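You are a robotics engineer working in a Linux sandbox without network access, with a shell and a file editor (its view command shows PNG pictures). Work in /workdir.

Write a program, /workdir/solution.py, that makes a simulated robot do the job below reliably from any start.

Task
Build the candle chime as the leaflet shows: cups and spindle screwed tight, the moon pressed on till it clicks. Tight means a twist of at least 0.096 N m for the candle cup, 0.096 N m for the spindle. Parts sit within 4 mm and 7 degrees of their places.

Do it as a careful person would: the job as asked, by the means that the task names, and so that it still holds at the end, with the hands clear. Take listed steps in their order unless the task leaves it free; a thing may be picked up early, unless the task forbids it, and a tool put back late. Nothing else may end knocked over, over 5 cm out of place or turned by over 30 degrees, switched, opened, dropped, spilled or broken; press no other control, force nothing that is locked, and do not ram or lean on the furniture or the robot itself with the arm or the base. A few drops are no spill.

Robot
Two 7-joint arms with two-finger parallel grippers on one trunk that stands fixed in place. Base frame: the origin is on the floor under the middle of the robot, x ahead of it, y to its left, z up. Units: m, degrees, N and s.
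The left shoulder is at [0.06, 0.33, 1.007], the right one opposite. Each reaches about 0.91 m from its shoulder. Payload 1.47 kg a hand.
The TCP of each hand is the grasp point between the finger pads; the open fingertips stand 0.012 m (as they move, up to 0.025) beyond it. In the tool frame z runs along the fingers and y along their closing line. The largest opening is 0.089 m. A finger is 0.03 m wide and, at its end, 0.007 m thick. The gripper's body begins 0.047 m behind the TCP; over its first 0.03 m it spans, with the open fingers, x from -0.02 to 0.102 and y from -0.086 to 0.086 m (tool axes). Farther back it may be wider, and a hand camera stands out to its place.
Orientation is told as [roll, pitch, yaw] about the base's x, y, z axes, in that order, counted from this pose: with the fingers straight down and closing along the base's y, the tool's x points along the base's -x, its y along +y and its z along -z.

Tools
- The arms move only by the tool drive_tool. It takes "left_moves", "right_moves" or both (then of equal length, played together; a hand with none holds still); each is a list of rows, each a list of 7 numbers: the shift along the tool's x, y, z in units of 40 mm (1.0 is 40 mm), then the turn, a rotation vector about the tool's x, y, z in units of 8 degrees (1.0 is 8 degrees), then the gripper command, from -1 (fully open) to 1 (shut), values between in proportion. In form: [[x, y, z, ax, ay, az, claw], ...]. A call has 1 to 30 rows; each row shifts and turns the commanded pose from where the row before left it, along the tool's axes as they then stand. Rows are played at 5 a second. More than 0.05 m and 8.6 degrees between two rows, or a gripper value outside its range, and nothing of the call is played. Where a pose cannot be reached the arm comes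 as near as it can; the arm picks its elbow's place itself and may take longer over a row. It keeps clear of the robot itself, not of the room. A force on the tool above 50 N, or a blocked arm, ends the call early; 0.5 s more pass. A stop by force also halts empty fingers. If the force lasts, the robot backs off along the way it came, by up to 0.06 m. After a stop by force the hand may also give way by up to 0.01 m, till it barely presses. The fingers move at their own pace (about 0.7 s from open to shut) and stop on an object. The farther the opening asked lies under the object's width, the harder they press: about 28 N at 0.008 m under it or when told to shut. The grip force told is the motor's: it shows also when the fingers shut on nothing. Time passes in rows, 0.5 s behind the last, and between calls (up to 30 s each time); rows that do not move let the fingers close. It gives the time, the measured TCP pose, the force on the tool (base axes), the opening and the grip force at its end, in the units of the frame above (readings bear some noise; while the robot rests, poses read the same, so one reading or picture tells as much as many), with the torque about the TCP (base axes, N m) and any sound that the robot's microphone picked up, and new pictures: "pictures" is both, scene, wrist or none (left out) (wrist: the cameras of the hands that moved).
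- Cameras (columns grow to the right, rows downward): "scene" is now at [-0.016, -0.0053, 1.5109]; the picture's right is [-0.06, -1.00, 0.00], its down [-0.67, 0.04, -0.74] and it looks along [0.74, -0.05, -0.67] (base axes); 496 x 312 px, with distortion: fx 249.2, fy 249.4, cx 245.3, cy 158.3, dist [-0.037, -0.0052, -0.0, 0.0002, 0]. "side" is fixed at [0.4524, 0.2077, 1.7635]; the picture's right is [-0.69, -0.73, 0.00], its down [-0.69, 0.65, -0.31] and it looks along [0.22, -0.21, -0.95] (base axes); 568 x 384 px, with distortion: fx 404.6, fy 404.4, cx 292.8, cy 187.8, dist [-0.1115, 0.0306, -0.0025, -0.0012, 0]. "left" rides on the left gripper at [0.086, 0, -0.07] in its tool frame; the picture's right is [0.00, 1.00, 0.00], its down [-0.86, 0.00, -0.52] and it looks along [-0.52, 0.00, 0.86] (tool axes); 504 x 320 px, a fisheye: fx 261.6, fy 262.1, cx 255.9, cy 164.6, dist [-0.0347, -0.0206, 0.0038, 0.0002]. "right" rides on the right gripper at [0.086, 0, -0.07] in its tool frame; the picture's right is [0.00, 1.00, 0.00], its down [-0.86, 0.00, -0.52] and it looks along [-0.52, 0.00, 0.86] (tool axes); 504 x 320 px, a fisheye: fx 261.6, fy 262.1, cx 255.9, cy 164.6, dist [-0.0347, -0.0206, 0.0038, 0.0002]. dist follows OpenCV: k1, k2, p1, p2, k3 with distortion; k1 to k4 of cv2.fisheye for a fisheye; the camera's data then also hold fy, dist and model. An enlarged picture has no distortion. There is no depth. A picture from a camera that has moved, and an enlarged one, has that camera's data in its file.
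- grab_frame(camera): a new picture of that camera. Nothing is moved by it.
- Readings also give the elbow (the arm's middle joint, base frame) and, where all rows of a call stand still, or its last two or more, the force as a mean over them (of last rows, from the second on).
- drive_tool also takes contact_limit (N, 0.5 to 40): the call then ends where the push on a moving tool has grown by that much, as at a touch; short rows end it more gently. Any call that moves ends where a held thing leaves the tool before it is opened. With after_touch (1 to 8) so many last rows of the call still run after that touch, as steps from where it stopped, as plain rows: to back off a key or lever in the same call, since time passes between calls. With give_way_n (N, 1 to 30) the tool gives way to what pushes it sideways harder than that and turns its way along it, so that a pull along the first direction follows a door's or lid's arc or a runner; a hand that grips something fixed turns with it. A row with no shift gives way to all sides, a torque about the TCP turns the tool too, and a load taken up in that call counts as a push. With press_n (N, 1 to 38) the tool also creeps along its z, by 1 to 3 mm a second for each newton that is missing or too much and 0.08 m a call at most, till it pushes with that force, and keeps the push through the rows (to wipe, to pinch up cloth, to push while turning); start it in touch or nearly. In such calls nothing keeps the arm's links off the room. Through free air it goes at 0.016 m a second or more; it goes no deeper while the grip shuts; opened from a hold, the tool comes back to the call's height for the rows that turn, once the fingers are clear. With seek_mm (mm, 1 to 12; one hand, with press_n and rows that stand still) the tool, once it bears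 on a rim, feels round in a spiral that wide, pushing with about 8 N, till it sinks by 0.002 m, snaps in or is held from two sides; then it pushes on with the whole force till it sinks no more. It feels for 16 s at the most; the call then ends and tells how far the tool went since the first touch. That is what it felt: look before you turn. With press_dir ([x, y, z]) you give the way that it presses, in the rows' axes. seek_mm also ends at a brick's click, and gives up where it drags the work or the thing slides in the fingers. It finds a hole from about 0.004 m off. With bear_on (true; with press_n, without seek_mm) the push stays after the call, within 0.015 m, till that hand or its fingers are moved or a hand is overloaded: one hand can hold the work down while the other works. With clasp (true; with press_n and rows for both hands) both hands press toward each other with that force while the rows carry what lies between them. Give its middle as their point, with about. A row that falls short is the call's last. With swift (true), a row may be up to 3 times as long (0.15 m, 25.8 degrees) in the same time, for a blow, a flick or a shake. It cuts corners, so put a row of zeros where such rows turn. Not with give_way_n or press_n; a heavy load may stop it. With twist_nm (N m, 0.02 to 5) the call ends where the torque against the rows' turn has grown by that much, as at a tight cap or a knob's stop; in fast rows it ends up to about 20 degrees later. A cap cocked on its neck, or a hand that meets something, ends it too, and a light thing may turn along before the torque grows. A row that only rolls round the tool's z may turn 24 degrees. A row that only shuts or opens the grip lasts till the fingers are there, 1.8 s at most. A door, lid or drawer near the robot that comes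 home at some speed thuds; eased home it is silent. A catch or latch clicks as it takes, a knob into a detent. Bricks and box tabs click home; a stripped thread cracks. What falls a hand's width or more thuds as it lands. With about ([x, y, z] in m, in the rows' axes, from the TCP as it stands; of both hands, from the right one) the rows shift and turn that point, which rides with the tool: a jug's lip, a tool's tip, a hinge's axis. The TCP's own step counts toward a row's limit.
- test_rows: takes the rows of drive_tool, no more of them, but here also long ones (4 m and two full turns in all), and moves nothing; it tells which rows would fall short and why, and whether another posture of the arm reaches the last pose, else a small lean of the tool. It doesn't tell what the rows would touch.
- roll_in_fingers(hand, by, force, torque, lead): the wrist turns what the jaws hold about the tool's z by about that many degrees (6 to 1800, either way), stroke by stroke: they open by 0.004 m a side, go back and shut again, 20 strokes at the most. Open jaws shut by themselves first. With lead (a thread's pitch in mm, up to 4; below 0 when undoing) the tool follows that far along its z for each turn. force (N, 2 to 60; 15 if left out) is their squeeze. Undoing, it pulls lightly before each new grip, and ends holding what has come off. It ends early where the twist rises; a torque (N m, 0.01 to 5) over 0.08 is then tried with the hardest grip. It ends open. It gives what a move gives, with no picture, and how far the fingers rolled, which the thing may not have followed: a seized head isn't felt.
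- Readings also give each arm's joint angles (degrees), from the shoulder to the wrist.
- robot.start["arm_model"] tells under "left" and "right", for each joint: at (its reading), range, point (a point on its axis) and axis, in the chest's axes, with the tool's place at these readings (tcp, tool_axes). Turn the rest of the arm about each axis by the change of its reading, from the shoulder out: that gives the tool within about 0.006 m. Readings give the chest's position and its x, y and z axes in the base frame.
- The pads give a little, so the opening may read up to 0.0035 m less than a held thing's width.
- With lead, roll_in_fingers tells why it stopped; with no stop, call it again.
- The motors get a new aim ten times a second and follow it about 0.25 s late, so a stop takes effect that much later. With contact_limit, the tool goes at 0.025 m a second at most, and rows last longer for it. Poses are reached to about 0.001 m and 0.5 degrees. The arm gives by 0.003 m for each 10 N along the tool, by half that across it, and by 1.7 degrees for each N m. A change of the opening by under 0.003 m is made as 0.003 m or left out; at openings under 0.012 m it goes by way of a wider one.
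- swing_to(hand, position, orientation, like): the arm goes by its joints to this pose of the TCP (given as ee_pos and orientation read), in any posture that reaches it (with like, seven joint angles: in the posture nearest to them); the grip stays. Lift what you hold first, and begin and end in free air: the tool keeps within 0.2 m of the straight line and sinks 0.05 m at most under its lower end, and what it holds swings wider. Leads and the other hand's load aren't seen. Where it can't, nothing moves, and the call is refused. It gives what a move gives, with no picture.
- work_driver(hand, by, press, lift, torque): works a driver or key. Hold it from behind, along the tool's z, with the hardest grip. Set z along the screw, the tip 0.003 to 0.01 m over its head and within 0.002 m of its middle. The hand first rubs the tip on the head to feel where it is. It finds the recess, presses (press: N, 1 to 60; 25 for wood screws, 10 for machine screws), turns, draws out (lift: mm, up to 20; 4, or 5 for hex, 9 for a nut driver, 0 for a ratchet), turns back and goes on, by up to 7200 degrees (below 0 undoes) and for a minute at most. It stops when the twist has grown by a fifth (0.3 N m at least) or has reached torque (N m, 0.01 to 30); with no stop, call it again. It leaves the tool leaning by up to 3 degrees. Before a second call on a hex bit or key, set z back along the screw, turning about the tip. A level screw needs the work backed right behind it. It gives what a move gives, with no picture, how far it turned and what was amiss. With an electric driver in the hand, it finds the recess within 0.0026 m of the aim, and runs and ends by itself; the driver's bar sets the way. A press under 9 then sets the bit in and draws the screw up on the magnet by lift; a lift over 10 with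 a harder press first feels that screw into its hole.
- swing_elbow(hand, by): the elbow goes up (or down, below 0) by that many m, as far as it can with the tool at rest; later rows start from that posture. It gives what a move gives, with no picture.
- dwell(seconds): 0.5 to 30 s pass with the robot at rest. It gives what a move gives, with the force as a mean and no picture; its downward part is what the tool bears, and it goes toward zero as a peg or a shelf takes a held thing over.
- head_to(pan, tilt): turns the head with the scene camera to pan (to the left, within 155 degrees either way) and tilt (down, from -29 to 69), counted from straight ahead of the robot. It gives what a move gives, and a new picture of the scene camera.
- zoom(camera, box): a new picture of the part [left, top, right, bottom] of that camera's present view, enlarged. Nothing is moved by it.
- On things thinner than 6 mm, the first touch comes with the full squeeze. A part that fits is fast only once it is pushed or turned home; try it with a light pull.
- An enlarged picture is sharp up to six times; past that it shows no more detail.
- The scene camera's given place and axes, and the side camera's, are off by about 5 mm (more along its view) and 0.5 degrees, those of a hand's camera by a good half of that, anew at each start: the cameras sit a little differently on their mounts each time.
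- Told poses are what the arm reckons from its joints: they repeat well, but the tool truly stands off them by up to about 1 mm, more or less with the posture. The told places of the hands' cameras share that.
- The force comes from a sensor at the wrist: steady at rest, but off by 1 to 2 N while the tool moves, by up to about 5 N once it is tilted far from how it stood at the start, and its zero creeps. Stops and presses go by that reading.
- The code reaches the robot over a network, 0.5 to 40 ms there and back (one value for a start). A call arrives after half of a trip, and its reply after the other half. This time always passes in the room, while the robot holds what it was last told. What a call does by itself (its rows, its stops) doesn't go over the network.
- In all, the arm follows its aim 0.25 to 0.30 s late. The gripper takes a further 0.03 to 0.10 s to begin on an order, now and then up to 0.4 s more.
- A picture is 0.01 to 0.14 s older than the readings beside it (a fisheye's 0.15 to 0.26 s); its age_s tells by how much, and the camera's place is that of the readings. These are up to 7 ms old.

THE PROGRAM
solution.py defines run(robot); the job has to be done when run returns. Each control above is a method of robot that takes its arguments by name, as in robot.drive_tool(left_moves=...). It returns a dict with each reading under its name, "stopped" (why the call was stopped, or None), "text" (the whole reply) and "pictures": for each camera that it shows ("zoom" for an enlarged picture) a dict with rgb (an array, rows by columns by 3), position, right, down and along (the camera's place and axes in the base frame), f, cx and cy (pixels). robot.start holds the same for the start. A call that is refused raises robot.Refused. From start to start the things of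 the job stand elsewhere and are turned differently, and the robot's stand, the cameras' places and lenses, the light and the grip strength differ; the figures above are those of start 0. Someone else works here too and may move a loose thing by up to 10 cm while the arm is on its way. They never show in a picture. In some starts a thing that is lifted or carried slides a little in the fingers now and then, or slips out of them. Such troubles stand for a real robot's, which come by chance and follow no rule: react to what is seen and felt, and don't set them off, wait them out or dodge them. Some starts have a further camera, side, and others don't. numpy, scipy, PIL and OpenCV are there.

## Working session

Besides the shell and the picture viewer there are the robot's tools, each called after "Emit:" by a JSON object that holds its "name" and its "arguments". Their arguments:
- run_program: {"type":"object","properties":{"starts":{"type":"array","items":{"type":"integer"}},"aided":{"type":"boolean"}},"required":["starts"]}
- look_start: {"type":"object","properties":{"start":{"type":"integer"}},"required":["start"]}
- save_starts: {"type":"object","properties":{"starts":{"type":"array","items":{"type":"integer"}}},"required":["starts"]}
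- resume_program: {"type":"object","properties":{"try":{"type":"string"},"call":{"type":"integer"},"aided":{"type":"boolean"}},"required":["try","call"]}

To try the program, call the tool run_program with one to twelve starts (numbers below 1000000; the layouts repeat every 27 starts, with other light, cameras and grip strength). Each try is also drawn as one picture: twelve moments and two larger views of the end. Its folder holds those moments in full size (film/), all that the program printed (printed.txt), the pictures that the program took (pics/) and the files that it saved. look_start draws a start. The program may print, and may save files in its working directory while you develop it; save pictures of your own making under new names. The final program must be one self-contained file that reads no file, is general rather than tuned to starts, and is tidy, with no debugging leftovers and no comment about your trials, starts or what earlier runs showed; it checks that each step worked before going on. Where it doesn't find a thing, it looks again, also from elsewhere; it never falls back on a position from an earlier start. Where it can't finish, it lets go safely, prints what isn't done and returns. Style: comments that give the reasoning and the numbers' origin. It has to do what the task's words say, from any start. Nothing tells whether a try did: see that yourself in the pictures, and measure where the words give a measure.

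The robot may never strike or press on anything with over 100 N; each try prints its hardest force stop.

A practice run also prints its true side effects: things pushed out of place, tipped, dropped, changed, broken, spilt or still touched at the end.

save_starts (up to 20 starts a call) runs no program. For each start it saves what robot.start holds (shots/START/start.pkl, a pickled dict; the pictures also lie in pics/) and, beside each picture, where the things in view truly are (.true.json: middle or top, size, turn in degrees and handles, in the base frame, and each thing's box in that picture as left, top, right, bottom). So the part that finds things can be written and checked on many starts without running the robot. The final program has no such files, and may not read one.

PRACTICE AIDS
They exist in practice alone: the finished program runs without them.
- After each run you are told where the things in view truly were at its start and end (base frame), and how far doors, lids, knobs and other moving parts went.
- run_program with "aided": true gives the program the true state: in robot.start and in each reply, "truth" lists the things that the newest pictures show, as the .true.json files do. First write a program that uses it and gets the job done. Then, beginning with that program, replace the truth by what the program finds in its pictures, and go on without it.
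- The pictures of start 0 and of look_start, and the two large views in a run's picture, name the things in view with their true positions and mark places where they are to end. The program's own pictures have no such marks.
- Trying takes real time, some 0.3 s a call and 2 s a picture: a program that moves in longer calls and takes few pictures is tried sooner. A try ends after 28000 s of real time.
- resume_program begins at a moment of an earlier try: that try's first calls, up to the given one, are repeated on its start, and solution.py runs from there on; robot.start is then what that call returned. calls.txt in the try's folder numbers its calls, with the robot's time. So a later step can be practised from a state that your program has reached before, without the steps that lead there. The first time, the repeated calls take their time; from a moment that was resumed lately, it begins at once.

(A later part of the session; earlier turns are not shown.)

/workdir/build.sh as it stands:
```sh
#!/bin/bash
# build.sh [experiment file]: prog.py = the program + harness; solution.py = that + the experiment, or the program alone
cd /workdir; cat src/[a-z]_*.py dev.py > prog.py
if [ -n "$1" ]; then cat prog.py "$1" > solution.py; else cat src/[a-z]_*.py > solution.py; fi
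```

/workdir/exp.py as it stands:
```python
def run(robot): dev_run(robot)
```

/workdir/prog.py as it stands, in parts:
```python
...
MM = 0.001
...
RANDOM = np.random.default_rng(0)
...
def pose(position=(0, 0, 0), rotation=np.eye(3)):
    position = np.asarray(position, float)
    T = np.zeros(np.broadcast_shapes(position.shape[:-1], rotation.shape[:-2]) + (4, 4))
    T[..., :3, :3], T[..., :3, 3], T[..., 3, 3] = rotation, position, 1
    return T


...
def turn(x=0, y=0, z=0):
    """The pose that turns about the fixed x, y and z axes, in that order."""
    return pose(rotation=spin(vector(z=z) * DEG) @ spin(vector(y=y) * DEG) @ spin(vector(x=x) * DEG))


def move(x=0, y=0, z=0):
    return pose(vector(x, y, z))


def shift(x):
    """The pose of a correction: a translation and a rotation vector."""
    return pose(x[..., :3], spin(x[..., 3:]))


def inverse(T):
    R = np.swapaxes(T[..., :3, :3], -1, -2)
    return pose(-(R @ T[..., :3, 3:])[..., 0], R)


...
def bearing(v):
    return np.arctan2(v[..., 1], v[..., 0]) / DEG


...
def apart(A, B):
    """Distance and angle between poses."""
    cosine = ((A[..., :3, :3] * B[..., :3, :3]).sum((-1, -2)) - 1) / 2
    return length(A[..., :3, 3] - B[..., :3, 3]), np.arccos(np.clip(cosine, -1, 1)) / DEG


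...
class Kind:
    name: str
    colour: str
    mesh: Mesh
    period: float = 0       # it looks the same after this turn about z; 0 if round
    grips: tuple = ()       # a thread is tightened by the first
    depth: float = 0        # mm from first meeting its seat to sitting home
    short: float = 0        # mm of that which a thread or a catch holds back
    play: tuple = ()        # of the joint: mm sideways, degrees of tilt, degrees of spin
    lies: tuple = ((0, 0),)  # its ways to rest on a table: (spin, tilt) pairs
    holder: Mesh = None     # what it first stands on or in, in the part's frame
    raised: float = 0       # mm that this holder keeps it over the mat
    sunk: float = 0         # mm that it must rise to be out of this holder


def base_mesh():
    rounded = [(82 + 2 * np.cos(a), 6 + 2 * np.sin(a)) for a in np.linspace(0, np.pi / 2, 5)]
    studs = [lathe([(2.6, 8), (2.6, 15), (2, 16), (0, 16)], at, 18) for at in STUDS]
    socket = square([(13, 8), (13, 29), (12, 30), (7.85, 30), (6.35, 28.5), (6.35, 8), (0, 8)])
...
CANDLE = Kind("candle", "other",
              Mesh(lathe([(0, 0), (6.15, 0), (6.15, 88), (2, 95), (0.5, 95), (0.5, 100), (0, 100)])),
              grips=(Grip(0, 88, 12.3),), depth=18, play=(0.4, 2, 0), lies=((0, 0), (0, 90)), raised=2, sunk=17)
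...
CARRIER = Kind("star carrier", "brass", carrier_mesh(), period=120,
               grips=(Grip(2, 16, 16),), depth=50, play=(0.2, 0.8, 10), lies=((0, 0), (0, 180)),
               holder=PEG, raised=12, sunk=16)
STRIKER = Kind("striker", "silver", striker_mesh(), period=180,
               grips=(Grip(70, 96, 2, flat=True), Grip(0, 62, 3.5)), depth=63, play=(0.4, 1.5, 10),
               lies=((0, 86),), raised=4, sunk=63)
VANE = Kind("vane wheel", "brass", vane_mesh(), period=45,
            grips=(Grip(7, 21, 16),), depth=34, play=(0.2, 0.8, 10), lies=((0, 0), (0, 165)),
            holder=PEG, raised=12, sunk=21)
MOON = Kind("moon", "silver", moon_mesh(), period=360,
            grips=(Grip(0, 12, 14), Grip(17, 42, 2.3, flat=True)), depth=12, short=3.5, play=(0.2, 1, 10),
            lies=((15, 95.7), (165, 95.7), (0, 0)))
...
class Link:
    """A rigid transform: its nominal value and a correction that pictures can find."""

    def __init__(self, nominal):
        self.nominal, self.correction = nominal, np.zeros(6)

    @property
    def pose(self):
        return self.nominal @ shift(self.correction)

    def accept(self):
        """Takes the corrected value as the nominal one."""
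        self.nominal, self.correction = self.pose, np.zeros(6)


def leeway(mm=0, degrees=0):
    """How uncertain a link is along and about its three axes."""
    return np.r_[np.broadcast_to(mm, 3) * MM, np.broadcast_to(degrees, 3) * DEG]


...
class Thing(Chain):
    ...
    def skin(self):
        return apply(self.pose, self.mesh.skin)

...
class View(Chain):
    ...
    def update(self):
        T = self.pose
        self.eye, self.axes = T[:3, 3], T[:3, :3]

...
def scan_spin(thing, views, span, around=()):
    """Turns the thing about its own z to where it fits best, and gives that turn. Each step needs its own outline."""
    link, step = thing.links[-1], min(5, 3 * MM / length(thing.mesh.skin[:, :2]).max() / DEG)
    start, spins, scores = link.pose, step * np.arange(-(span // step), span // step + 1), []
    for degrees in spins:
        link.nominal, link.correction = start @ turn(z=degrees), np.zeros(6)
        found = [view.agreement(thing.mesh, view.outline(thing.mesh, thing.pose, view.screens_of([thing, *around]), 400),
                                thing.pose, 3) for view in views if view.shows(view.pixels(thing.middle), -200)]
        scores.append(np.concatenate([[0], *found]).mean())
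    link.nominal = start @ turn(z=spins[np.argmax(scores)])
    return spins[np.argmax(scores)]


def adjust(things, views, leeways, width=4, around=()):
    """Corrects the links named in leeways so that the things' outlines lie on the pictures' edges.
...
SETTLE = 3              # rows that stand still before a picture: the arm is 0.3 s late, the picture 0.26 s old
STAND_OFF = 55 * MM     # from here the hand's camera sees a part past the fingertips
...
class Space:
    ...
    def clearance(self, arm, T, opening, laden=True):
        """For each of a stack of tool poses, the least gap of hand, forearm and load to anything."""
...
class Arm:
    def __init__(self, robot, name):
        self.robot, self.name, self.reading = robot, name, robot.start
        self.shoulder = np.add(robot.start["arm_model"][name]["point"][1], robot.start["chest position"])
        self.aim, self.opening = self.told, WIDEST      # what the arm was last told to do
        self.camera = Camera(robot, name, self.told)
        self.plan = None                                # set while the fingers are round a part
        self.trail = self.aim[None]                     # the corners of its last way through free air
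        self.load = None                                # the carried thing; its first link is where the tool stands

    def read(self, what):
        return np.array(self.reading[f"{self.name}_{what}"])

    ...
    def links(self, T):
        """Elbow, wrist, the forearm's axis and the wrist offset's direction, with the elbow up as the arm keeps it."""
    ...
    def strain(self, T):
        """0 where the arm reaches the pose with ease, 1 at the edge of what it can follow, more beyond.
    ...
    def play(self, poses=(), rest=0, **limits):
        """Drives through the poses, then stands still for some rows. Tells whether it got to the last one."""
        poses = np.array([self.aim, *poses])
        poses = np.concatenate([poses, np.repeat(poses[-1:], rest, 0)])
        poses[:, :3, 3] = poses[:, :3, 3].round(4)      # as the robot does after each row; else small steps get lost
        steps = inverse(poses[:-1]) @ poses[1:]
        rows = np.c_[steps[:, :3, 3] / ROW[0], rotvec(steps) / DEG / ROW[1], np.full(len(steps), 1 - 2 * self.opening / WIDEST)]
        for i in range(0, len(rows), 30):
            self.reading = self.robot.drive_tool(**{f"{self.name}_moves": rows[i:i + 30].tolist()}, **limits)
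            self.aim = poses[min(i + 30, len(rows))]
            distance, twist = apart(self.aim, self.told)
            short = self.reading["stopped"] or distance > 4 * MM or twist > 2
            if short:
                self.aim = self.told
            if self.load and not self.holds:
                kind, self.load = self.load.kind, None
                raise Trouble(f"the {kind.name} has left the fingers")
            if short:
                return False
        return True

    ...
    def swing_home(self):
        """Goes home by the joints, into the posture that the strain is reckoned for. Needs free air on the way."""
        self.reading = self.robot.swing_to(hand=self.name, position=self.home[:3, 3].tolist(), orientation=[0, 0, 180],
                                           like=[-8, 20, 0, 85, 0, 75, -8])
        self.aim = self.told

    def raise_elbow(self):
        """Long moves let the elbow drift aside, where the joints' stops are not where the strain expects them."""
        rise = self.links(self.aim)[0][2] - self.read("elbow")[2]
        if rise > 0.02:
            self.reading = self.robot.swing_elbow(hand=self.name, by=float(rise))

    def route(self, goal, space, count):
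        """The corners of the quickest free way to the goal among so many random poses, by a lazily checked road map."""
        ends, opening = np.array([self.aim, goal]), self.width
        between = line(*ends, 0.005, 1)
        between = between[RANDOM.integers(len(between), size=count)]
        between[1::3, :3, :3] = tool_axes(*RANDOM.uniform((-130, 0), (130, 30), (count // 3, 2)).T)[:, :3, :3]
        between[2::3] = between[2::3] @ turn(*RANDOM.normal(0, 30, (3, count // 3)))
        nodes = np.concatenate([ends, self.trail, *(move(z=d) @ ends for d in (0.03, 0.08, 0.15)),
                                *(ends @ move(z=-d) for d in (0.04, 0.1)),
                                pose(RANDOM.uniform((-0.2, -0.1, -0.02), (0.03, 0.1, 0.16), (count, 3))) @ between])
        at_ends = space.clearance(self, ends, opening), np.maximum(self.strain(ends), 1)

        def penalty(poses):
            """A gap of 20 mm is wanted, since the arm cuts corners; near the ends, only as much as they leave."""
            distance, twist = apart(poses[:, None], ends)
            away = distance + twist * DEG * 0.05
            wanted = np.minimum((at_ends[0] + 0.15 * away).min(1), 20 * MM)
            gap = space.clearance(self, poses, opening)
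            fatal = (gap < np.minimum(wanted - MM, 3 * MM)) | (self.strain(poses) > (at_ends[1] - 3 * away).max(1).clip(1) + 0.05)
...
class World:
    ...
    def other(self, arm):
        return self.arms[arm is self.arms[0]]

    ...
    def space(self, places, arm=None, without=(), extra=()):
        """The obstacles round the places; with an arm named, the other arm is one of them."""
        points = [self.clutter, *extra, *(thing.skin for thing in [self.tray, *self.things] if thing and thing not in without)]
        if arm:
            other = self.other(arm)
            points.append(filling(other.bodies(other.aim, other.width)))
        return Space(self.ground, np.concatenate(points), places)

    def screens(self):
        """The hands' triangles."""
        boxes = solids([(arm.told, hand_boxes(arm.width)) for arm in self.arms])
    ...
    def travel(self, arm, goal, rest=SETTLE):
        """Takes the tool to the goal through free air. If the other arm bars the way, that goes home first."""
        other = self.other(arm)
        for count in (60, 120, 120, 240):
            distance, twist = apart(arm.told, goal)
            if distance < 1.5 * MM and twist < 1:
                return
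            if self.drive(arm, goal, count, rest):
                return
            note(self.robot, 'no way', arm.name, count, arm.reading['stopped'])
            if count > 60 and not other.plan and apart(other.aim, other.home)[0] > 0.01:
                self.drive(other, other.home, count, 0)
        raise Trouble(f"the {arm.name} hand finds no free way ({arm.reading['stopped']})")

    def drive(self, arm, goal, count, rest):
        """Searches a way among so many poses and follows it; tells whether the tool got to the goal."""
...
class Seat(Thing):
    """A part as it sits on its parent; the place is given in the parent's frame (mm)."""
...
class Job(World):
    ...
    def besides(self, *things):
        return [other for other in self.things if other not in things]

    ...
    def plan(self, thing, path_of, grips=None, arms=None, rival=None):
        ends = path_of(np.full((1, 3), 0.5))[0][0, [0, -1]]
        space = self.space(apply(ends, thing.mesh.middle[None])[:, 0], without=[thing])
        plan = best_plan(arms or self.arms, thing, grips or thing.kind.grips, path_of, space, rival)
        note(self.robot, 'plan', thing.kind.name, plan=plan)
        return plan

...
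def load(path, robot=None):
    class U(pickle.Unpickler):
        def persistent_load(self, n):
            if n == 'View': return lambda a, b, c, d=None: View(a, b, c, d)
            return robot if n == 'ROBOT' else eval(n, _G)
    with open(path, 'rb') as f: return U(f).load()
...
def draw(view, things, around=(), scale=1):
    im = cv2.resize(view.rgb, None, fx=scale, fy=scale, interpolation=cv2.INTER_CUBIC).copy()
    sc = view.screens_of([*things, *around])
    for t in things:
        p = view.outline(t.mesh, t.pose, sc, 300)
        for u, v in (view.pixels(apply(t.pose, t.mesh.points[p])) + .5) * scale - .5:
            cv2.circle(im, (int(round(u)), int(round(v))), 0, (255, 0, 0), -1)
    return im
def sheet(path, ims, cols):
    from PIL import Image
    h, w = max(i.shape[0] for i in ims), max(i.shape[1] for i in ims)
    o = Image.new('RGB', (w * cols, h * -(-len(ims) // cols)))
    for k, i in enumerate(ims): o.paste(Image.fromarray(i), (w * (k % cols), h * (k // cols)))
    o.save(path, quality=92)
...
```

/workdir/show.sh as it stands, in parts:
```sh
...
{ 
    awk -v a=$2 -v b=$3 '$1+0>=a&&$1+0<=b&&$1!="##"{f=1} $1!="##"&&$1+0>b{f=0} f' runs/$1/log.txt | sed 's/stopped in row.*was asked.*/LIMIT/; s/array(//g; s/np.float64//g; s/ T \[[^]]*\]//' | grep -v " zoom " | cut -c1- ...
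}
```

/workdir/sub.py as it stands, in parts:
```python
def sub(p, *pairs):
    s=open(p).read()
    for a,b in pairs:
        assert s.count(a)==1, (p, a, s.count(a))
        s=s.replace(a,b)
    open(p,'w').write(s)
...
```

View /workdir/runs/024_start13/film.png

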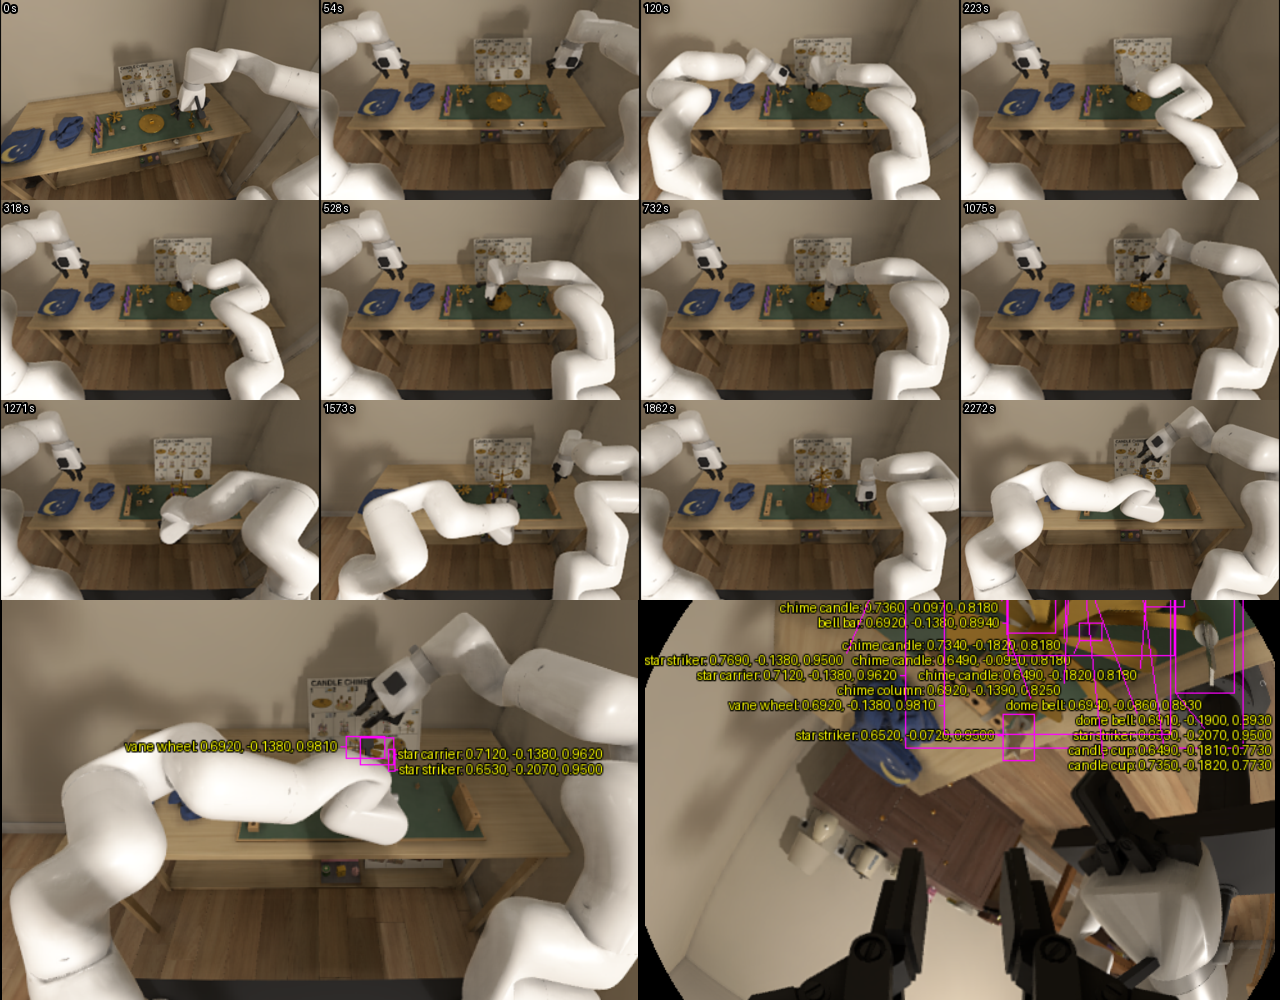

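```bash
cd /workdir; cat runs/024_start13/printed.txt | tail -20 | cut -c1-300; ls runs/024_start13/film;  awk '/======== align moon/{f=1} f' runs/024_start13/log.txt | grep "^## measure\|^## check" | sed 's/array(//g; s/np.float64//g' | cut -c1-210 | head; grep -h -o "the [a-z]* [a-z]* leant on[^;]*" runs/02[34]*/log.txt | sort | uniq -c
```

```text
call 812 the moon does not click: trying again
call 844 the moon does not click: trying again
call 875 the moon does not click: trying again
call 907 the moon does not click: trying again
call 937 Traceback (most recent call last):
  File "solution.py", line 2219, in dev_run
    job.persist(getattr(job, steps[0][0]), *steps[0][1:]); steps.pop(0)
    ~~~~~~~~~~~^^^^^^^^^^^^^^^^^^^^^^^^^^^^^^^^^^^^^^^^^^
  File "solution.py", line 2125, in persist
    return step(*arguments)
  File "solution.py", line 2077, in press
    raise Trouble(f"the {seat.kind.name} does not click")
<run_path>.Trouble: the moon does not click

built 19 t 2271.5 calls 937 wall 3306
00_0s.png
01_54s.png
02_120s.png
03_223s.png
04_318s.png
05_528s.png
06_732s.png
07_1075s.png
08_1271s.png
09_1573s.png
10_1862s.png
11_2272s.png
## measure  {'base': (0.74, 4), 'spin': (0.81, 47), 'moon': (0.82, 289)} base [ 691.92 -138.41  750.03] -0.1 ('lean', [ 0.1, -0.1])) obs []
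## measure  {'base': (0.93, 51), 'spin': (0.61, 18), 'moon': (0.72, 237)} base [ 691.66 -139.06  750.02] -0.1 ('lean', [0.2, 0.1])) obs []
## measure  {'base': (0.96, 82), 'spin': (0.93, 16), 'moon': (0.79, 233)} base [ 691.77 -138.59  749.85] -0.1 ('lean', [0.1, 0.1])) obs []
## measure  {'moon': (0.68, 234)} base [ 692.03 -138.66  749.86] -0.1 ('lean', [ 0.1, -0.2])) obs []
## measure  {'spin': (0.2, 2), 'star': (0.74, 316), 'vane': (0.79, 780), 'moon': (0.83, 519)} base [ 692.69 -139.02  749.78] -0.0 ('lean', [ 0.1, -0.2])) obs [[-0.3, -0.9, -0.7])]
## check moon 0.83 evidence 241 [-0.06 -0.03  2.8 ] [-0.29 -0.43  1.03]
## measure  {'moon': (0.66, 245)} base [ 692.13 -139.41  749.57] 0.1 ('lean', [ 0. , -0.3])) obs []
## measure  {'star': (0.73, 107), 'vane': (0.82, 586), 'moon': (0.82, 508)} base [ 692.82 -138.53  749.58] 0.1 ('lean', [ 0.2, -0.1])) obs [[ 0.5, -0.9, -0.5])]
## check moon 0.82 evidence 227 [-0.14 -0.06  2.87] [-0.23  0.    0.95]
## measure  {'moon': (0.77, 280)} base [ 692.18 -138.39  749.28] 1.2 ('lean', [0.1, 0. ])) obs []
      1 the left wrist leant on something, up to 19 N
      1 the left wrist leant on something, up to 26 N
      2 the left wrist leant on something, up to 6 N
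```

```bash
cd /workdir; cat > q2.py <<'E'
from prog import *
import glob,sys
ims=[]
for f in sys.argv[1:]:
    job,views,things=load(f)
    S=[t for t in job.built if t.kind in (STRIKER,CARRIER,VANE,MOON)]
    print(f,[(t.kind.name[:5],round(float(bearing(t.pose[:3,0])),1),round(t.height/MM,1)) for t in S])
    for v in views: v.update(); ims.append(draw(v,S,[]))
sheet('o.png',ims,4)
E
r=runs/024_start13; ls $r/m0[6-9]*.pk | tr '\n' ' ' | sed 's/runs.024_start13.//g'; OMP_NUM_THREADS=1 python3 q2.py $r/m0937.pk $r/m0812.pk $r/m0844.pk $r/m0875.pk; grep "^## check moon" runs/024_start*/log.txt | cut -c1-120
```

```text
m0605.pk m0608.pk m0615.pk m0619.pk m0627.pk m0630.pk m0637.pk m0640.pk m0648.pk m0651.pk m0658.pk m0660.pk m0663.pk m0668.pk m0670.pk m0672.pk m0674.pk m0678.pk m0686.pk m0689.pk m0696.pk m0698.pk m0723.pk m0747.pk m0751.pk m0762.pk m0766.pk m0775.pk m0778.pk m0784.pk m0786.pk m0790.pk m0795.pk m0797.pk m0812.pk m0829.pk m0844.pk m0861.pk m0875.pk m0892.pk m0907.pk m0924.pk m0937.pk runs/024_start13/m0937.pk [('star ', 148.2, np.float64(0.6)), ('strik', 149.3, np.float64(0.2)), ('strik', 146.9, np.float64(0.4)), ('strik', 149.4, np.float64(0.2)), ('vane ', 2.3, np.float64(0.5)), ('moon', 111.2, np.float64(3.6))]
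runs/024_start13/m0812.pk [('star ', 149.9, np.float64(0.6)), ('strik', 151.1, np.float64(0.2)), ('strik', 148.6, np.float64(0.4)), ('strik', 151.2, np.float64(0.2)), ('vane ', 1.1, np.float64(0.6)), ('moon', 91.0, np.float64(2.8))]
runs/024_start13/m0844.pk [('star ', 150.0, np.float64(0.6)), ('strik', 151.1, np.float64(0.2)), ('strik', 148.6, np.float64(0.4)), ('strik', 151.2, np.float64(0.2)), ('vane ', 1.1, np.float64(0.6)), ('moon', 91.0, np.float64(2.9))]
runs/024_start13/m0875.pk [('star ', 150.1, np.float64(0.6)), ('strik', 151.2, np.float64(0.2)), ('strik', 148.8, np.float64(0.4)), ('strik', 151.4, np.float64(0.2)), ('vane ', 1.3, np.float64(0.7)), ('moon', 91.1, np.float64(2.9))]
runs/024_start13/log.txt:## check moon 0.79 evidence 206 [-0.84 -0.51  3.37] [   0.17   -0.27 -113.14]
runs/024_start13/log.txt:## check moon 0.83 evidence 241 [-0.06 -0.03  2.8 ] [-0.29 -0.43  1.03]
runs/024_start13/log.txt:## check moon 0.82 evidence 227 [-0.14 -0.06  2.87] [-0.23  0.    0.95]
runs/024_start13/log.txt:## check moon 0.8 evidence 228 [-0.15 -0.01  2.86] [-0.23  0.48 -0.06]
runs/024_start13/log.txt:## check moon 0.68 evidence 191 [-0.09  0.03  2.84] [-0.07  0.26 -0.49]
runs/024_start13/log.txt:## check moon 0.55 evidence 84 [-1.55 -7.67 -1.77] [-0.58 -2.12  2.45]
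runs/024_start3/log.txt:## check moon 0.74 evidence 195 [-0.22 -0.53  3.67] [ 0.05 -1.83  0.29]
runs/024_start3/log.txt:## check moon 0.79 evidence 231 [-0.08 -0.    2.48] [ 0.15 -0.09  1.25]
runs/024_start3/log.txt:## check moon 0.8 evidence 246 [-0.05  0.04  2.72] [0.15 0.55 1.  ]
runs/024_start3/log.txt:## check moon 0.73 evidence 189 [-0.01 -0.03  2.52] [ 0.14 -0.27  0.72]
runs/024_start3/log.txt:## check moon 0.79 evidence 237 [-0.14 -0.03  2.56] [ 0.16 -0.14  0.31]
runs/024_start3/log.txt:## check moon 0.81 evidence 235 [-0.09  0.01  2.61] [0.05 0.23 1.37]
runs/024_start4/log.txt:## check moon 0.79 evidence 201 [0.32 0.43 3.53] [ 0.08 -0.14 42.63]
runs/024_start4/log.txt:## check moon 0.67 evidence 172 [0.13 0.14 2.66] [0.13 0.05 2.64]
runs/024_start4/log.txt:## check moon 0.84 evidence 246 [-0.19 -0.08  2.64] [-0.37  0.1   2.67]
runs/024_start4/log.txt:## check moon 0.77 evidence 199 [-0.24 -0.07  2.68] [0.21 0.65 0.74]
runs/024_start4/log.txt:## check moon 0.78 evidence 244 [-0.25 -0.12  2.81] [-0.43  0.29  1.05]
runs/024_start4/log.txt:## check moon 0.81 evidence 227 [-0.2  -0.08  2.82] [-0.24  0.13  2.26]
```

View /workdir/o.png

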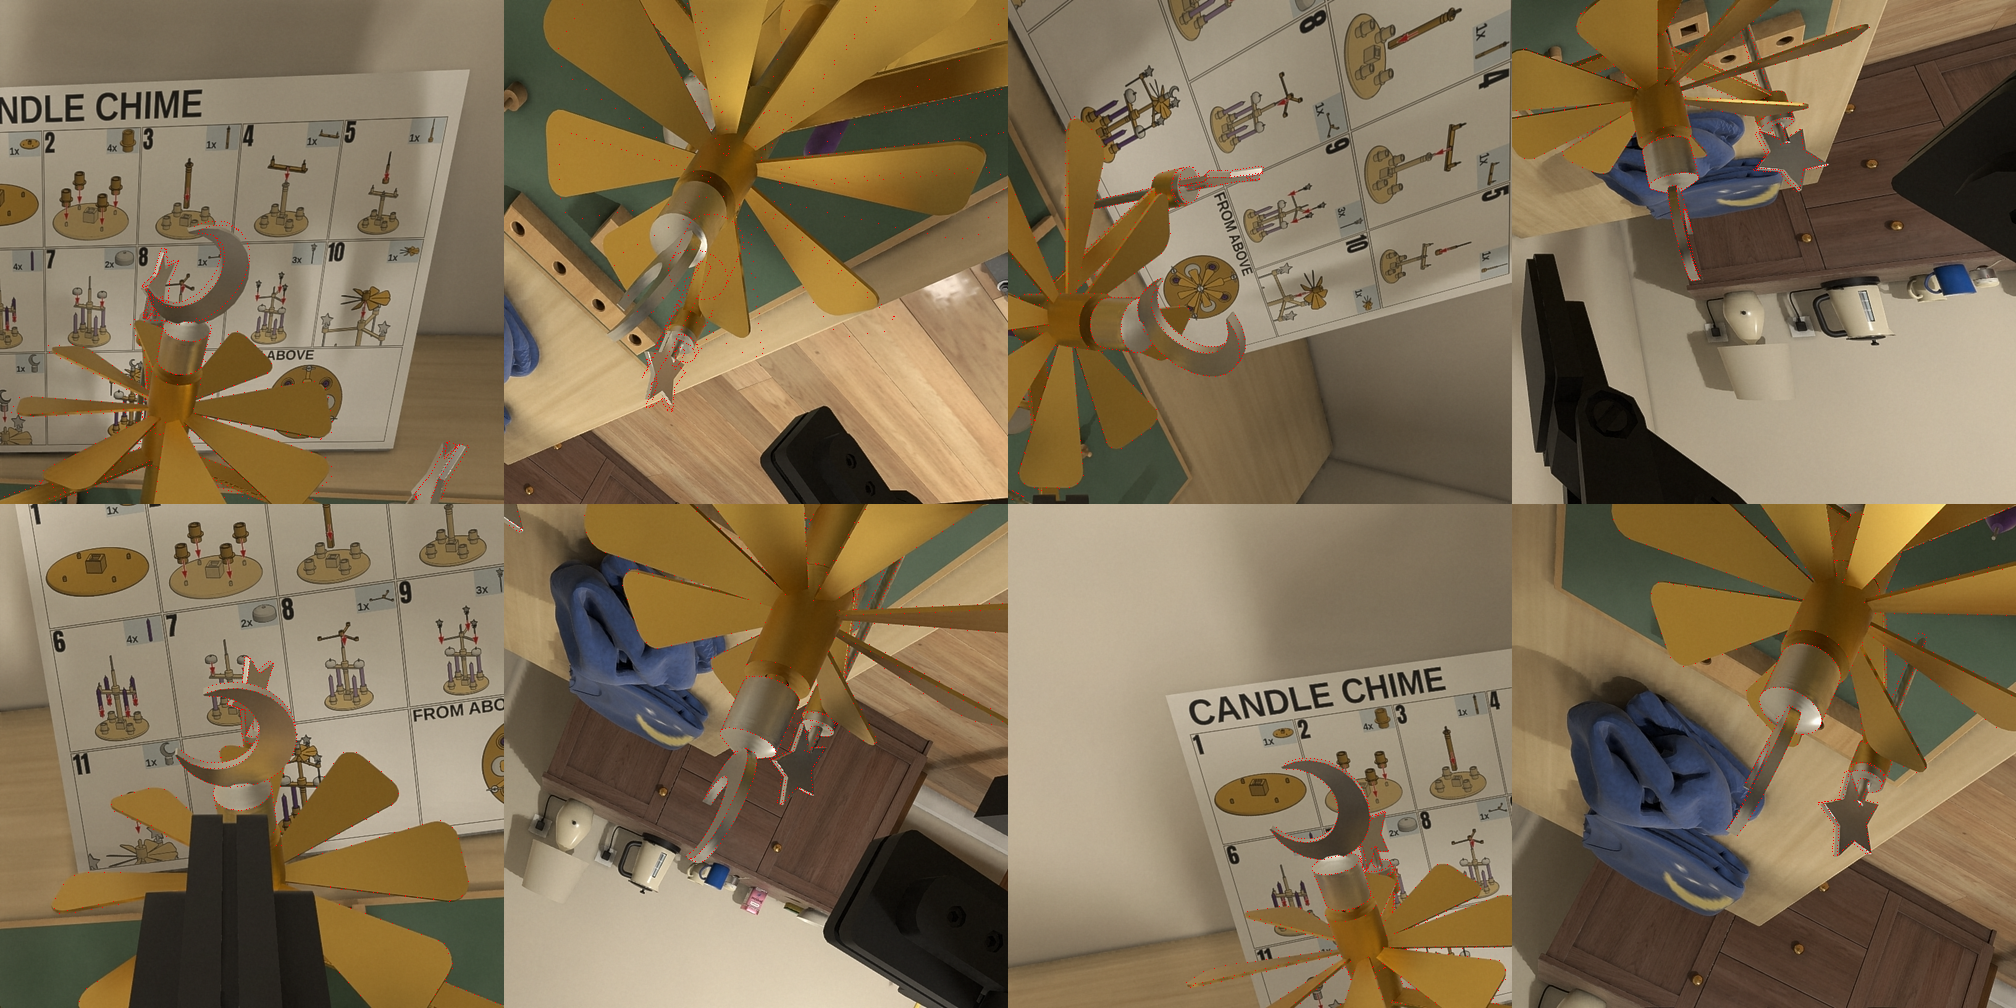

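```bash
cd /workdir; cat > q3.py <<'E'
from prog import *
import glob,sys
for f in sorted(glob.glob('runs/024_start3/m*.pk')):
    n=int(f[-7:-3])
    if n<826 or n>1080: continue
    job,views,things=load(f)
    S=[t for t in job.built if t.kind in (CARRIER,)]
    if not S: continue
    for v in views: v.update()
    was=bearing(S[0].pose[:3,0]); s0=adjust(S,views,{S[0].links[-1]:leeway()},1.5,job.besides(*S))[0]
    d=scan_spin(S[0],views,60,job.besides(*S)); s1=adjust(S,views,{S[0].links[-1]:leeway(0,(0,0,3))},4,job.besides(*S))[0]
    print(n,round(was),np.round(s0,2),round(d),np.round(s1,2),end=' | ')
E
OMP_NUM_THREADS=1 python3 q3.py;  awk '/======== align star/{f=1} /======== fit moon/{f=0} f' runs/024_start3/log.txt | grep -v " zoom" | sed 's/array(//g; s/np.float64//g; s/ T \[[^]]*\]//' | cut -c1-170 | head -60
```

```text
827 142 [  0.2 191. ] 35 [ 0.29 92.  ] | 832 131 [  0.78 176.  ] 0 [  0.78 176.  ] | 837 131 [  0.69 174.  ] 0 [  0.69 174.  ] | 842 131 [  0.7 184. ] 0 [  0.71 184.  ] | 845 130 [  0.79 354.  ] 0 [  0.79 354.  ] | 847 131 [  0.69 229.  ] 0 [  0.69 229.  ] | 850 130 [  0.79 241.  ] 0 [  0.78 241.  ] | 855 130 [  0.81 223.  ] 0 [  0.81 223.  ] | 859 130 [  0.81 154.  ] 0 [  0.81 154.  ] | 864 129 [  0.8 186. ] 0 [  0.8 186. ] | 867 129 [0 0] -59 [0 0] | 876 130 [  0.59 460.  ] 0 [  0.59 459.  ] | 879 130 [  0.6 472. ] 0 [  0.6 470. ] | 886 129 [  0.5 646. ] 0 [  0.5 647. ] | 888 129 [0 0] -59 [0 0] | 892 129 [0 0] -59 [0 0] | 928 131 [0 0] -59 [0 0] | 932 131 [0 0] -59 [0 0] | 935 131 [0 0] -59 [0 0] | 938 131 [0 0] -59 [0 0] | 972 131 [0 0] -59 [0 0] | 975 131 [0 0] -59 [0 0] | 1008 131 [0 0] -59 [0 0] | 1011 131 [0 0] -59 [0 0] | 1022 131 [0 0] -59 [0 0] | 1026 131 [0 0] -59 [0 0] | 1036 129 [ 0.83 50.  ] 0 [ 0.81 50.  ] | 1039 129 [ 0.81 59.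  ] 0 [ 0.8 59. ] | 1045 130 [  0.79 145.  ] 0 [  0.78 144.  ] | 1048 130 [  0.55 193.  ] 0 [  0.58 193.  ] | 1050 130 [  0.52 178.  ] 0 [  0.75 173.  ] | 1064 130 [  0.77 203.  ] 0 [  0.77 203.  ] | ## ======== align star carrier t 1869.5 wall 2564
801 t 1873.0 r 6  p [0.6385, 0.0249, 1.0416] F [-0.51, -0.29, -0.26] w 0.0168 j [173, -37, -120, 77, -45, 66, 19]  
802 swing_elbow {'hand': 'right', 'by': 0.02792362815264604} 1873.9 [175, -36, -123, 77, -43, 65, 18] [0.6384, 0.0248, 1.0417] 
## measure  {'base': (0.91, 101), 'colu': (0.38, 1), 'spin': (0.71, 162), 'star': (0.78, 299), 'stri': (0.73, 194)} base [691.34 -38.4  748.7 ] 0.9 ('lean', [ 0.2, -0.3])
## plan star carrier right w 16 cost 0.6 lean 21 head [56. -4.] centre [ 0.   0.  10.1] op 31
804 t 1877.1 r 1  p [0.6384, 0.0251, 1.0419] F [-0.9, -0.3, -0.12] w 0.0307 j [175, -36, -123, 77, -43, 65, 18]  
805 t 1879.3 r 8  p [0.6832, -0.0518, 1.0329] F [-0.55, -0.19, -0.33] w 0.0307 j [159, -47, -111, 73, -38, 67, -14]  
806 swing_elbow {'hand': 'right', 'by': 0.04560229103600588} 1880.5 [170, -35, -136, 74, -15, 61, -25] [0.6831, -0.0516, 1.0333] 
## measure  {'base': (0.9, 212), 'colu': (0.4, 15), 'spin': (0.71, 125), 'star': (0.77, 283), 'stri': (0.75, 142)} base [691.82 -39.17 748.75] 1.1 ('lean', [-0.1, -0.1]))
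808 t 1881.6 r 1  p [0.6839, -0.0502, 1.0266] F [-0.9, 0.1, 0.0] w 0.0307 j [170, -35, -135, 76, -15, 59, -25]  
809 t 1884.5 r 12 {'contact_limit': 5} p [0.6939, -0.0359, 0.9818] F [-0.7, 0.0, -0.3] w 0.0307 j [168, -42, -130, 76, -25, 56, -20]  
810 t 1888.3 r 14  p [0.6962, -0.0395, 0.9821] F [-0.6, -0.7, 0.1] w 0.0156 j [174, -44, -126, 74, -53, 66, 55]  
811 t 1891.0 r 10  p [0.6757, -0.0384, 1.0331] F [-0.79, -0.5, -0.25] w 0.0307 j [172, -39, -122, 73, -50, 71, 54]  
## measure  {'base': (0.89, 187), 'colu': (0.69, 6), 'spin': (0.77, 91), 'star': (0.72, 280), 'stri': (0.7, 185)} base [691.54 -38.93 748.9 ] 1.1 ('lean', [-0.1, -0.1])) 
## plan star carrier right w 16 cost 0.6 lean 16 head [25. 29.] centre [ 0.   0.  11.4] op 32
813 t 1893.7 r 1  p [0.6757, -0.0384, 1.0331] F [-0.74, -0.48, -0.39] w 0.0307 j [172, -39, -122, 73, -50, 71, 54]  
814 t 1895.7 r 7  p [0.674, -0.0485, 1.0349] F [-0.73, -0.42, -0.23] w 0.0307 j [164, -45, -112, 71, -46, 73, 21]  
815 swing_elbow {'hand': 'right', 'by': 0.041480714474107616} 1896.8 [170, -37, -127, 72, -33, 68, 16] [0.6742, -0.0488, 1.0349] 
## measure  {'base': (0.89, 203), 'colu': (0.61, 36), 'spin': (0.75, 116), 'star': (0.77, 302), 'stri': (0.76, 234)} base [691.86 -39.01 748.97] 1.1 ('lean', [-0.1, -0.2]
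817 t 1897.9 r 1  p [0.6743, -0.0484, 1.0269] F [-0.7, -0.4, 0.0] w 0.0307 j [170, -38, -127, 73, -33, 67, 16]  
818 t 1900.8 r 12 {'contact_limit': 5} p [0.6859, -0.042, 0.9819] F [-1.1, -0.4, -0.1] w 0.0307 j [171, -42, -128, 75, -37, 63, 18]  
819 t 1902.3 r 3  p [0.6859, -0.0421, 0.9821] F [-0.7, -0.6, 0.4] w 0.0156 j [170, -42, -127, 75, -37, 62, 14]  
820 t 1905.1 r 10  p [0.6726, -0.05, 1.0346] F [-1.06, -0.62, -0.11] w 0.0319 j [168, -38, -124, 73, -34, 68, 12]  
## measure SEARCHED {'base': (0.83, 205), 'colu': (0.68, 27), 'spin': (0.74, 121), 'star': (0.25, 301), 'stri': (0.12, 210)} base [691.52 -38.68 749.19] 1.3 ('lean', [ 0.
## ======== align striker t 1905.1 wall 2619
822 t 1909.2 r 12  p [0.6324, -0.186, 0.9686] F [-0.71, -0.47, -0.6] w 0.0319 j [132, -31, -112, 102, -19, 53, -5]  
823 swing_elbow {'hand': 'right', 'by': 0.029829469280369336} 1910.5 [156, -18, -143, 103, 5, 51, -21] [0.6327, -0.1862, 0.9686] 
## measure  {'base': (0.97, 167), 'colu': (0.93, 6), 'spin': (0.81, 246), 'star': (0.26, 371), 'stri': (0.49, 236)} base [690.45 -38.29 749.07] 1.3 ('lean', [-0., -0.])) 
## plan striker right w 2 cost 0.1 lean 10 head [-47. -33.] centre [ 0.4  0.  83.7] op 17
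825 t 1913.6 r 1  p [0.6329, -0.1864, 0.9687] F [-1.04, -0.47, -0.12] w 0.0173 j [156, -18, -143, 103, 5, 51, -21]  
826 t 1917.3 r 15  p [0.6302, -0.0943, 1.054] F [-1.01, -0.53, -0.29] w 0.0173 j [170, -33, -126, 72, -38, 84, 89]  
## measure SEARCHED {'base': (0.67, 114), 'colu': (0.0, 2), 'spin': (0.11, 64), 'star': (0.22, 190), 'stri': (0.31, 232)} base [691.04 -38.   749.17] 0.7 ('lean', [-1.6, 
828 t 1918.8 r 1  p [0.6298, -0.0883, 1.0474] F [-1.2, -0.3, 0.0] w 0.0173 j [174, -38, -125, 65, -40, 91, 96]  
829 t 1921.7 r 12 {'contact_limit': 5} p [0.6351, -0.0951, 1.0009] F [-0.7, 0.0, -0.2] w 0.0173 j [169, -40, -121, 73, -44, 86, 99]  
830 t 1923.5 r 5  p [0.6335, -0.0965, 1.0012] F [-1.1, -0.3, -0.2] w 0.0019 j [164, -40, -116, 78, -45, 82, 87]  
831 t 1926.2 r 10  p [0.6257, -0.0905, 1.0546] F [-1.14, -0.49, -0.35] w 0.0168 j [167, -38, -115, 70, -44, 89, 85]  
## measure SEARCHED {'base': (0.79, 152), 'star': (0.78, 177), 'stri': (0.7, 262)} base [691.09 -38.24 748.91] 0.6 ('lean', [-0.2, -0.1])) obs []
## plan striker right w 2 cost 0.2 lean 18 head [-40. -49.] centre [ 1.   0.  83.8] op 16
833 t 1933.3 l 17  p [0.5897, 0.3955, 1.0466] F [-0.1, -0.3, -1.8] w 0.0512 j [-20, 11, 15, 91, -3, 78, -5]  
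834 t 1934.1 r 1  p [0.6256, -0.0906, 1.0546] F [-0.94, -0.33, -0.24] w 0.0168 j [167, -38, -115, 70, -44, 89, 85]  
835 t 1935.5 r 4  p [0.6102, -0.0745, 1.0512] F [-0.96, -0.62, -0.25] w 0.0168 j [168, -34, -116, 78, -48, 86, 90]  
836 swing_elbow {'hand': 'right', 'by': 0.02516421937887947} 1936.5 [175, -28, -130, 78, -39, 82, 86] [0.6111, -0.074, 1.0519] 
## measure  {'base': (0.8, 242), 'colu': (0.76, 79), 'star': (0.69, 174), 'stri': (0.74, 233)} base [691.69 -37.96 748.63] 1.3 ('lean', [-0.1, -0.2])) obs []
838 t 1937.4 r 1  p [0.6126, -0.0755, 1.0435] F [-1.0, -0.5, -0.4] w 0.0168 j [174, -28, -130, 79, -40, 81, 87]  
839 t 1940.4 r 12 {'contact_limit': 5} p [0.6241, -0.0847, 0.9989] F [-1.1, -0.6, -0.4] w 0.0168 j [168, -34, -122, 84, -48, 78, 91]  
840 t 1941.9 r 4  p [0.625, -0.083, 0.9991] F [-1.0, -0.3, -0.3] w 0.0019 j [170, -37, -121, 79, -50, 83, 99]  
841 t 1944.7 r 10  p [0.6135, -0.071, 1.0514] F [-1.0, -0.68, -0.13] w 0.0161 j [174, -36, -120, 72, -48, 91, 98]  
## measure  {'base': (0.8, 227), 'colu': (0.76, 80), 'spin': (0.72, 20), 'star': (0.7, 184), 'stri': (0.75, 232)} base [691.04 -38.55 748.29] 1.4 ('lean', [-0. , -0.1])) 
## ======== align striker t 1944.7 wall 2670
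843 t 1948.6 r 14  p [0.6994, -0.1043, 1.0123] F [-0.61, 0.11, -0.19] w 0.0161 j [140, -70, -92, 79, -32, 60, 25]  
844 swing_elbow {'hand': 'right', 'by': 0.119220186271213} 1950.5 [167, -35, -153, 78, 37, 62, -11] [0.6999, -0.1039, 1.0133] 
## measure  {'base': (0.77, 300), 'colu': (0.74, 152), 'spin': (0.86, 264), 'star': (0.78, 351), 'stri': (0.78, 315)} base [692.21 -38.3  748.21] 1.0 ('lean', [-0. , -0.3
## ======== align striker t 1950.5 wall 2677
846 t 1954.8 l 12  p [0.6175, 0.0694, 1.0024] F [-0.43, -0.44, -1.89] w 0.0512 j [-12, 26, 31, 89, 29, 65, -1]  
## measure  {'base': (0.91, 162), 'colu': (0.79, 7), 'spin': (0.77, 222), 'star': (0.68, 228), 'stri': (0.29, 327)} base [690.33 -40.96 748.42] 0.1 ('lean', [ 0.2, -0.1])
## plan striker left w 2 cost 0.1 lean 14 head [-35. -50.] centre [ 0.6  0.  83.7] op 16
848 t 1957.4 l 1  p [0.6175, 0.0693, 1.0024] F [-0.41, -0.18, -1.86] w 0.0161 j [-12, 26, 31, 89, 29, 65, -1]  
849 t 1959.8 l 9  p [0.6567, 0.0566, 1.0527] F [0.17, 0.21, -1.95] w 0.0161 j [4, 25, 26, 77, -6, 64, -7]  
## measure  {'base': (0.93, 194), 'colu': (0.52, 10), 'spin': (0.79, 56), 'star': (0.79, 242), 'stri': (0.74, 231)} base [691.1  -39.66 748.89] 0.1 ('lean', [-0. , -0.2])
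851 t 1961.2 l 3  p [0.6678, 0.0519, 1.0469] F [-0.2, 0.0, -1.6] w 0.0161 j [4, 34, 28, 64, -9, 73, -29]  
```

```bash
cd /workdir; cp -r src src_v5; cat sub.py; cat r1.py; cat > e1.py <<'E'
from sub import *
b,c,d,e,f,g=('src/'+n+'.py' for n in ('b_kit','c_vision','d_arm','e_world','f_plan','g_job'))
sub(b,"depth=12, short=3.5, play=(0.2, 1, 10),","depth=9.3, short=1, play=(0.2, 1, 10),")
sub(b,"""    sunk: float = 0         # mm that it must rise to be out of this holder
""","""    sunk: float = 0         # mm that it must rise to be out of this holder

    @property
    def spins_freely(self):
        return bool(self.play) and self.play[2] > 5
""")
sub(c,"""        scores.append(np.concatenate([[0], *found]).mean())
""","""        scores.append(np.concatenate([[0], *found]).mean() - 1e-4 * abs(degrees))
""")
sub(d,"""        self.load = None                                # the carried thing; its first link is where the tool stands
""","""        self.load = None                                # the carried thing; its first link is where the tool stands
        self.heard = ""                                 # the sounds during its moves
""")
sub(d,"""            self.aim = poses[min(i + 30, len(rows))]
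""","""            self.aim = poses[min(i + 30, len(rows))]
            self.heard += str(self.reading.get("heard") or "")
""")
sub(d,"""    @property
    def in_hand(self):""","""    @property
    def flipped(self):
        \"\"\"Whether the upper arm has tipped over backward; then the first joint's stop lies in the middle of the work.\"\"\"
        return self.read("joint angles")[1] < 0

    @property
    def in_hand(self):""")
sub(d,"""            self.reading = self.robot.swing_elbow(hand=self.name, by=float(rise))
""","""            self.reading = self.robot.swing_elbow(hand=self.name, by=float(rise))
            self.aim = self.told
            self.play(rest=SETTLE)
""")
sub(d,"""        nodes = np.concatenate([ends, self.trail, *(move(z=d) @ ends for d in (0.03, 0.08, 0.15)),
                                *(ends @ move(z=-d) for d in (0.04, 0.1)),
                                pose(RANDOM.uniform((-0.2, -0.1, -0.02), (0.03, 0.1, 0.16), (count, 3))) @ between])
""","""        between = pose(RANDOM.uniform((-0.2, -0.1, -0.02), (0.03, 0.1, 0.16), (count, 3))) @ between
        # The narrow places are at the ends, so more poses lie round them, turned much as they are.
        near = ends[np.arange(count // 2) % 2] @ shift(RANDOM.normal((0, 0, -0.03, 0, 0, 0), leeway(45, 6), (count // 2, 6)))
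        nodes = np.concatenate([ends, self.trail, *(move(z=d) @ ends for d in (0.03, 0.08, 0.15)),
                                *(ends @ move(z=-d) for d in (0.04, 0.1)), between, near])
""")
sub(e,"""        other = self.other(arm)
        for count in (60, 120, 120, 240):
            distance, twist = apart(arm.told, goal)
""","""        other = self.other(arm)
        for count in (60, 120, 120, 240):
            if arm.flipped and self.drive(arm, arm.home, count, 0):
                arm.swing_home()
            distance, twist = apart(arm.told, goal)
""")
sub(e,"""            if self.drive(arm, goal, count, rest):
                return
""","""            if self.drive(arm, goal, count, rest) and not arm.flipped:
                return
""")
E
python3 e1.py
```

```text
def sub(p, *pairs):
    s=open(p).read()
    for a,b in pairs:
        assert s.count(a)==1, (p, a, s.count(a))
        s=s.replace(a,b)
    open(p,'w').write(s)
def between(p, a, b, new):
    s=open(p).read(); i=s.index(a); j=s.index(b,i) if b else len(s)
    open(p,'w').write(s[:i]+new+s[j:])
from prog import *
job,steps=load(sys.argv[1]) if (sys:=__import__('sys')) else 0
for a in job.arms:
    print(a.name,a.aim[:3,3],'z',a.aim[:3,2],'x',a.aim[:3,0],a.read('joint angles'),'elbow',a.read('elbow'),a.links(a.aim)[0],'wrist',a.links(a.aim)[1],'strain',a.strain(a.aim[None]))
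    sp=job.space([a.aim[:3,3]],a); sp0=job.space([a.aim[:3,3]])
    print(' clearance',sp.clearance(a,a.aim[None],a.width)/MM,'without other',sp0.clearance(a,a.aim[None],a.width)/MM)
    for nm,T in (('up',move(z=np.arange(1,9)*.02)@a.aim),('back',a.aim@move(z=-np.arange(1,9)*.02)),('out',move(y=np.sign(a.shoulder[1])*np.arange(1,9)*.02)@a.aim),('home',line(a.aim,a.home,.04))):
        print(' ',nm,(sp.clearance(a,T,a.width)/MM).round(),a.strain(T))
    print(' routes',[a.route(a.home,sp) is not None for _ in range(4)])Traceback (most recent call last):
  File "/workdir/e1.py", line 3, in <module>
    sub(b,"depth=12, short=3.5, play=(0.2, 1, 10),","depth=9.3, short=1, play=(0.2, 1, 10),")
    ~~~^^^^^^^^^^^^^^^^^^^^^^^^^^^^^^^^^^^^^^^^^^^^^^^^^^^^^^^^^^^^^^^^^^^^^^^^^^^^^^^^^^^^^^
  File "/workdir/sub.py", line 3, in sub
    for a,b in pairs:
        ^^^
ValueError: too many values to unpack (expected 2)
```

```bash
cd /workdir; cat > sub.py <<'E'
def sub(p, *pairs):
    if isinstance(pairs[0], str): pairs=list(zip(pairs[::2], pairs[1::2]))
    s=open(p).read()
    for a,b in pairs:
        assert s.count(a)==1, (p, a, s.count(a))
        s=s.replace(a,b)
    open(p,'w').write(s)
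def between(p, a, b, new):
    s=open(p).read(); i=s.index(a); j=s.index(b,i) if b else len(s)
    open(p,'w').write(s[:i]+new+s[j:])
b,c,d,e,f,g=('src/'+n+'.py' for n in ('b_kit','c_vision','d_arm','e_world','f_plan','g_job'))
E
python3 - <<'E'
s=open('/workdir/e1.py').read()
i=s.index('sub(e,"""            if self.drive(arm, goal, count, rest):')
open('/workdir/e1.py','w').write(s[:i])
E
python3 e1.py && ./build.sh exp.py; cat > q4.py <<'E'
from prog import *
import time
job,views,things=load('runs/024_start12/m0675.pk')
arm=job.arms[0]; plan=arm.plan
cup=things[1]; seat=Seat(CANDLE,cup,z=13)
end = inverse(seat.home) @ plan.path[-1]; spun=bearing(end[:3,0])
tool=lambda h: seat.home @ turn(z=spun) @ move(z=h) @ inverse(arm.in_hand)
T=np.array([tool(.033),tool(.01),tool(0),tool(0)@move(z=-STAND_OFF)])
sp=job.space([seat.middle])
print(T[:,:3,3],sp.clearance(arm,T,plan.opening,laden=False)/MM,arm.strain(T), arm.links(T)[1], arm.read('elbow'),arm.links(T)[0])
print(sp.clearance(arm,plan.tools,plan.opening,laden=False)/MM)
for t in job.stands+job.loose: print(t.kind and t.kind.name,(t.middle/MM).round(), round(t.skin[:,2].max(),3))
E
OMP_NUM_THREADS=1 python3 q4.py
```

```text
[[0.73 0.07 0.85]
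 [0.73 0.07 0.83]
 [0.73 0.07 0.82]
 [0.73 0.12 0.82]] [-32.79 -36.54 -36.82 -40.56] [0.46 0.58 0.63 0.52] [[0.66 0.3  0.92]
 [0.66 0.3  0.89]
 [0.66 0.3  0.88]
 [0.65 0.36 0.89]] [0.35 0.37 1.07] [[0.35 0.32 1.08]
 [0.35 0.32 1.07]
 [0.35 0.32 1.06]
 [0.35 0.34 1.07]]
[-1.12  7.78  7.94  4.07 11.84  4.72 23.36  7.94]
striker block [ 641. -325.  782.] 0.815
candle rack [662. 340. 758.] 0.768
None [792. 250. 755.] 0.761
None [ 761. -205.  755.] 0.761
None [836.  10. 755.] 0.76
None [667. 270. 758.] 0.768
vane wheel [792. 250. 771.] 0.782
star carrier [ 751. -188.  769.] 0.777
bell [ 522. -160.  751.] 0.762
bell [570. 164. 757.] 0.766
moon [ 756. -325.  754.] 0.763
striker [ 702. -325.  799.] 0.847
striker [ 641. -325.  800.] 0.848
striker [ 581. -325.  800.] 0.848
candle [637. 340. 800.] 0.85
candle [687. 340. 801.] 0.851
candle [737. 340. 801.] 0.851
```

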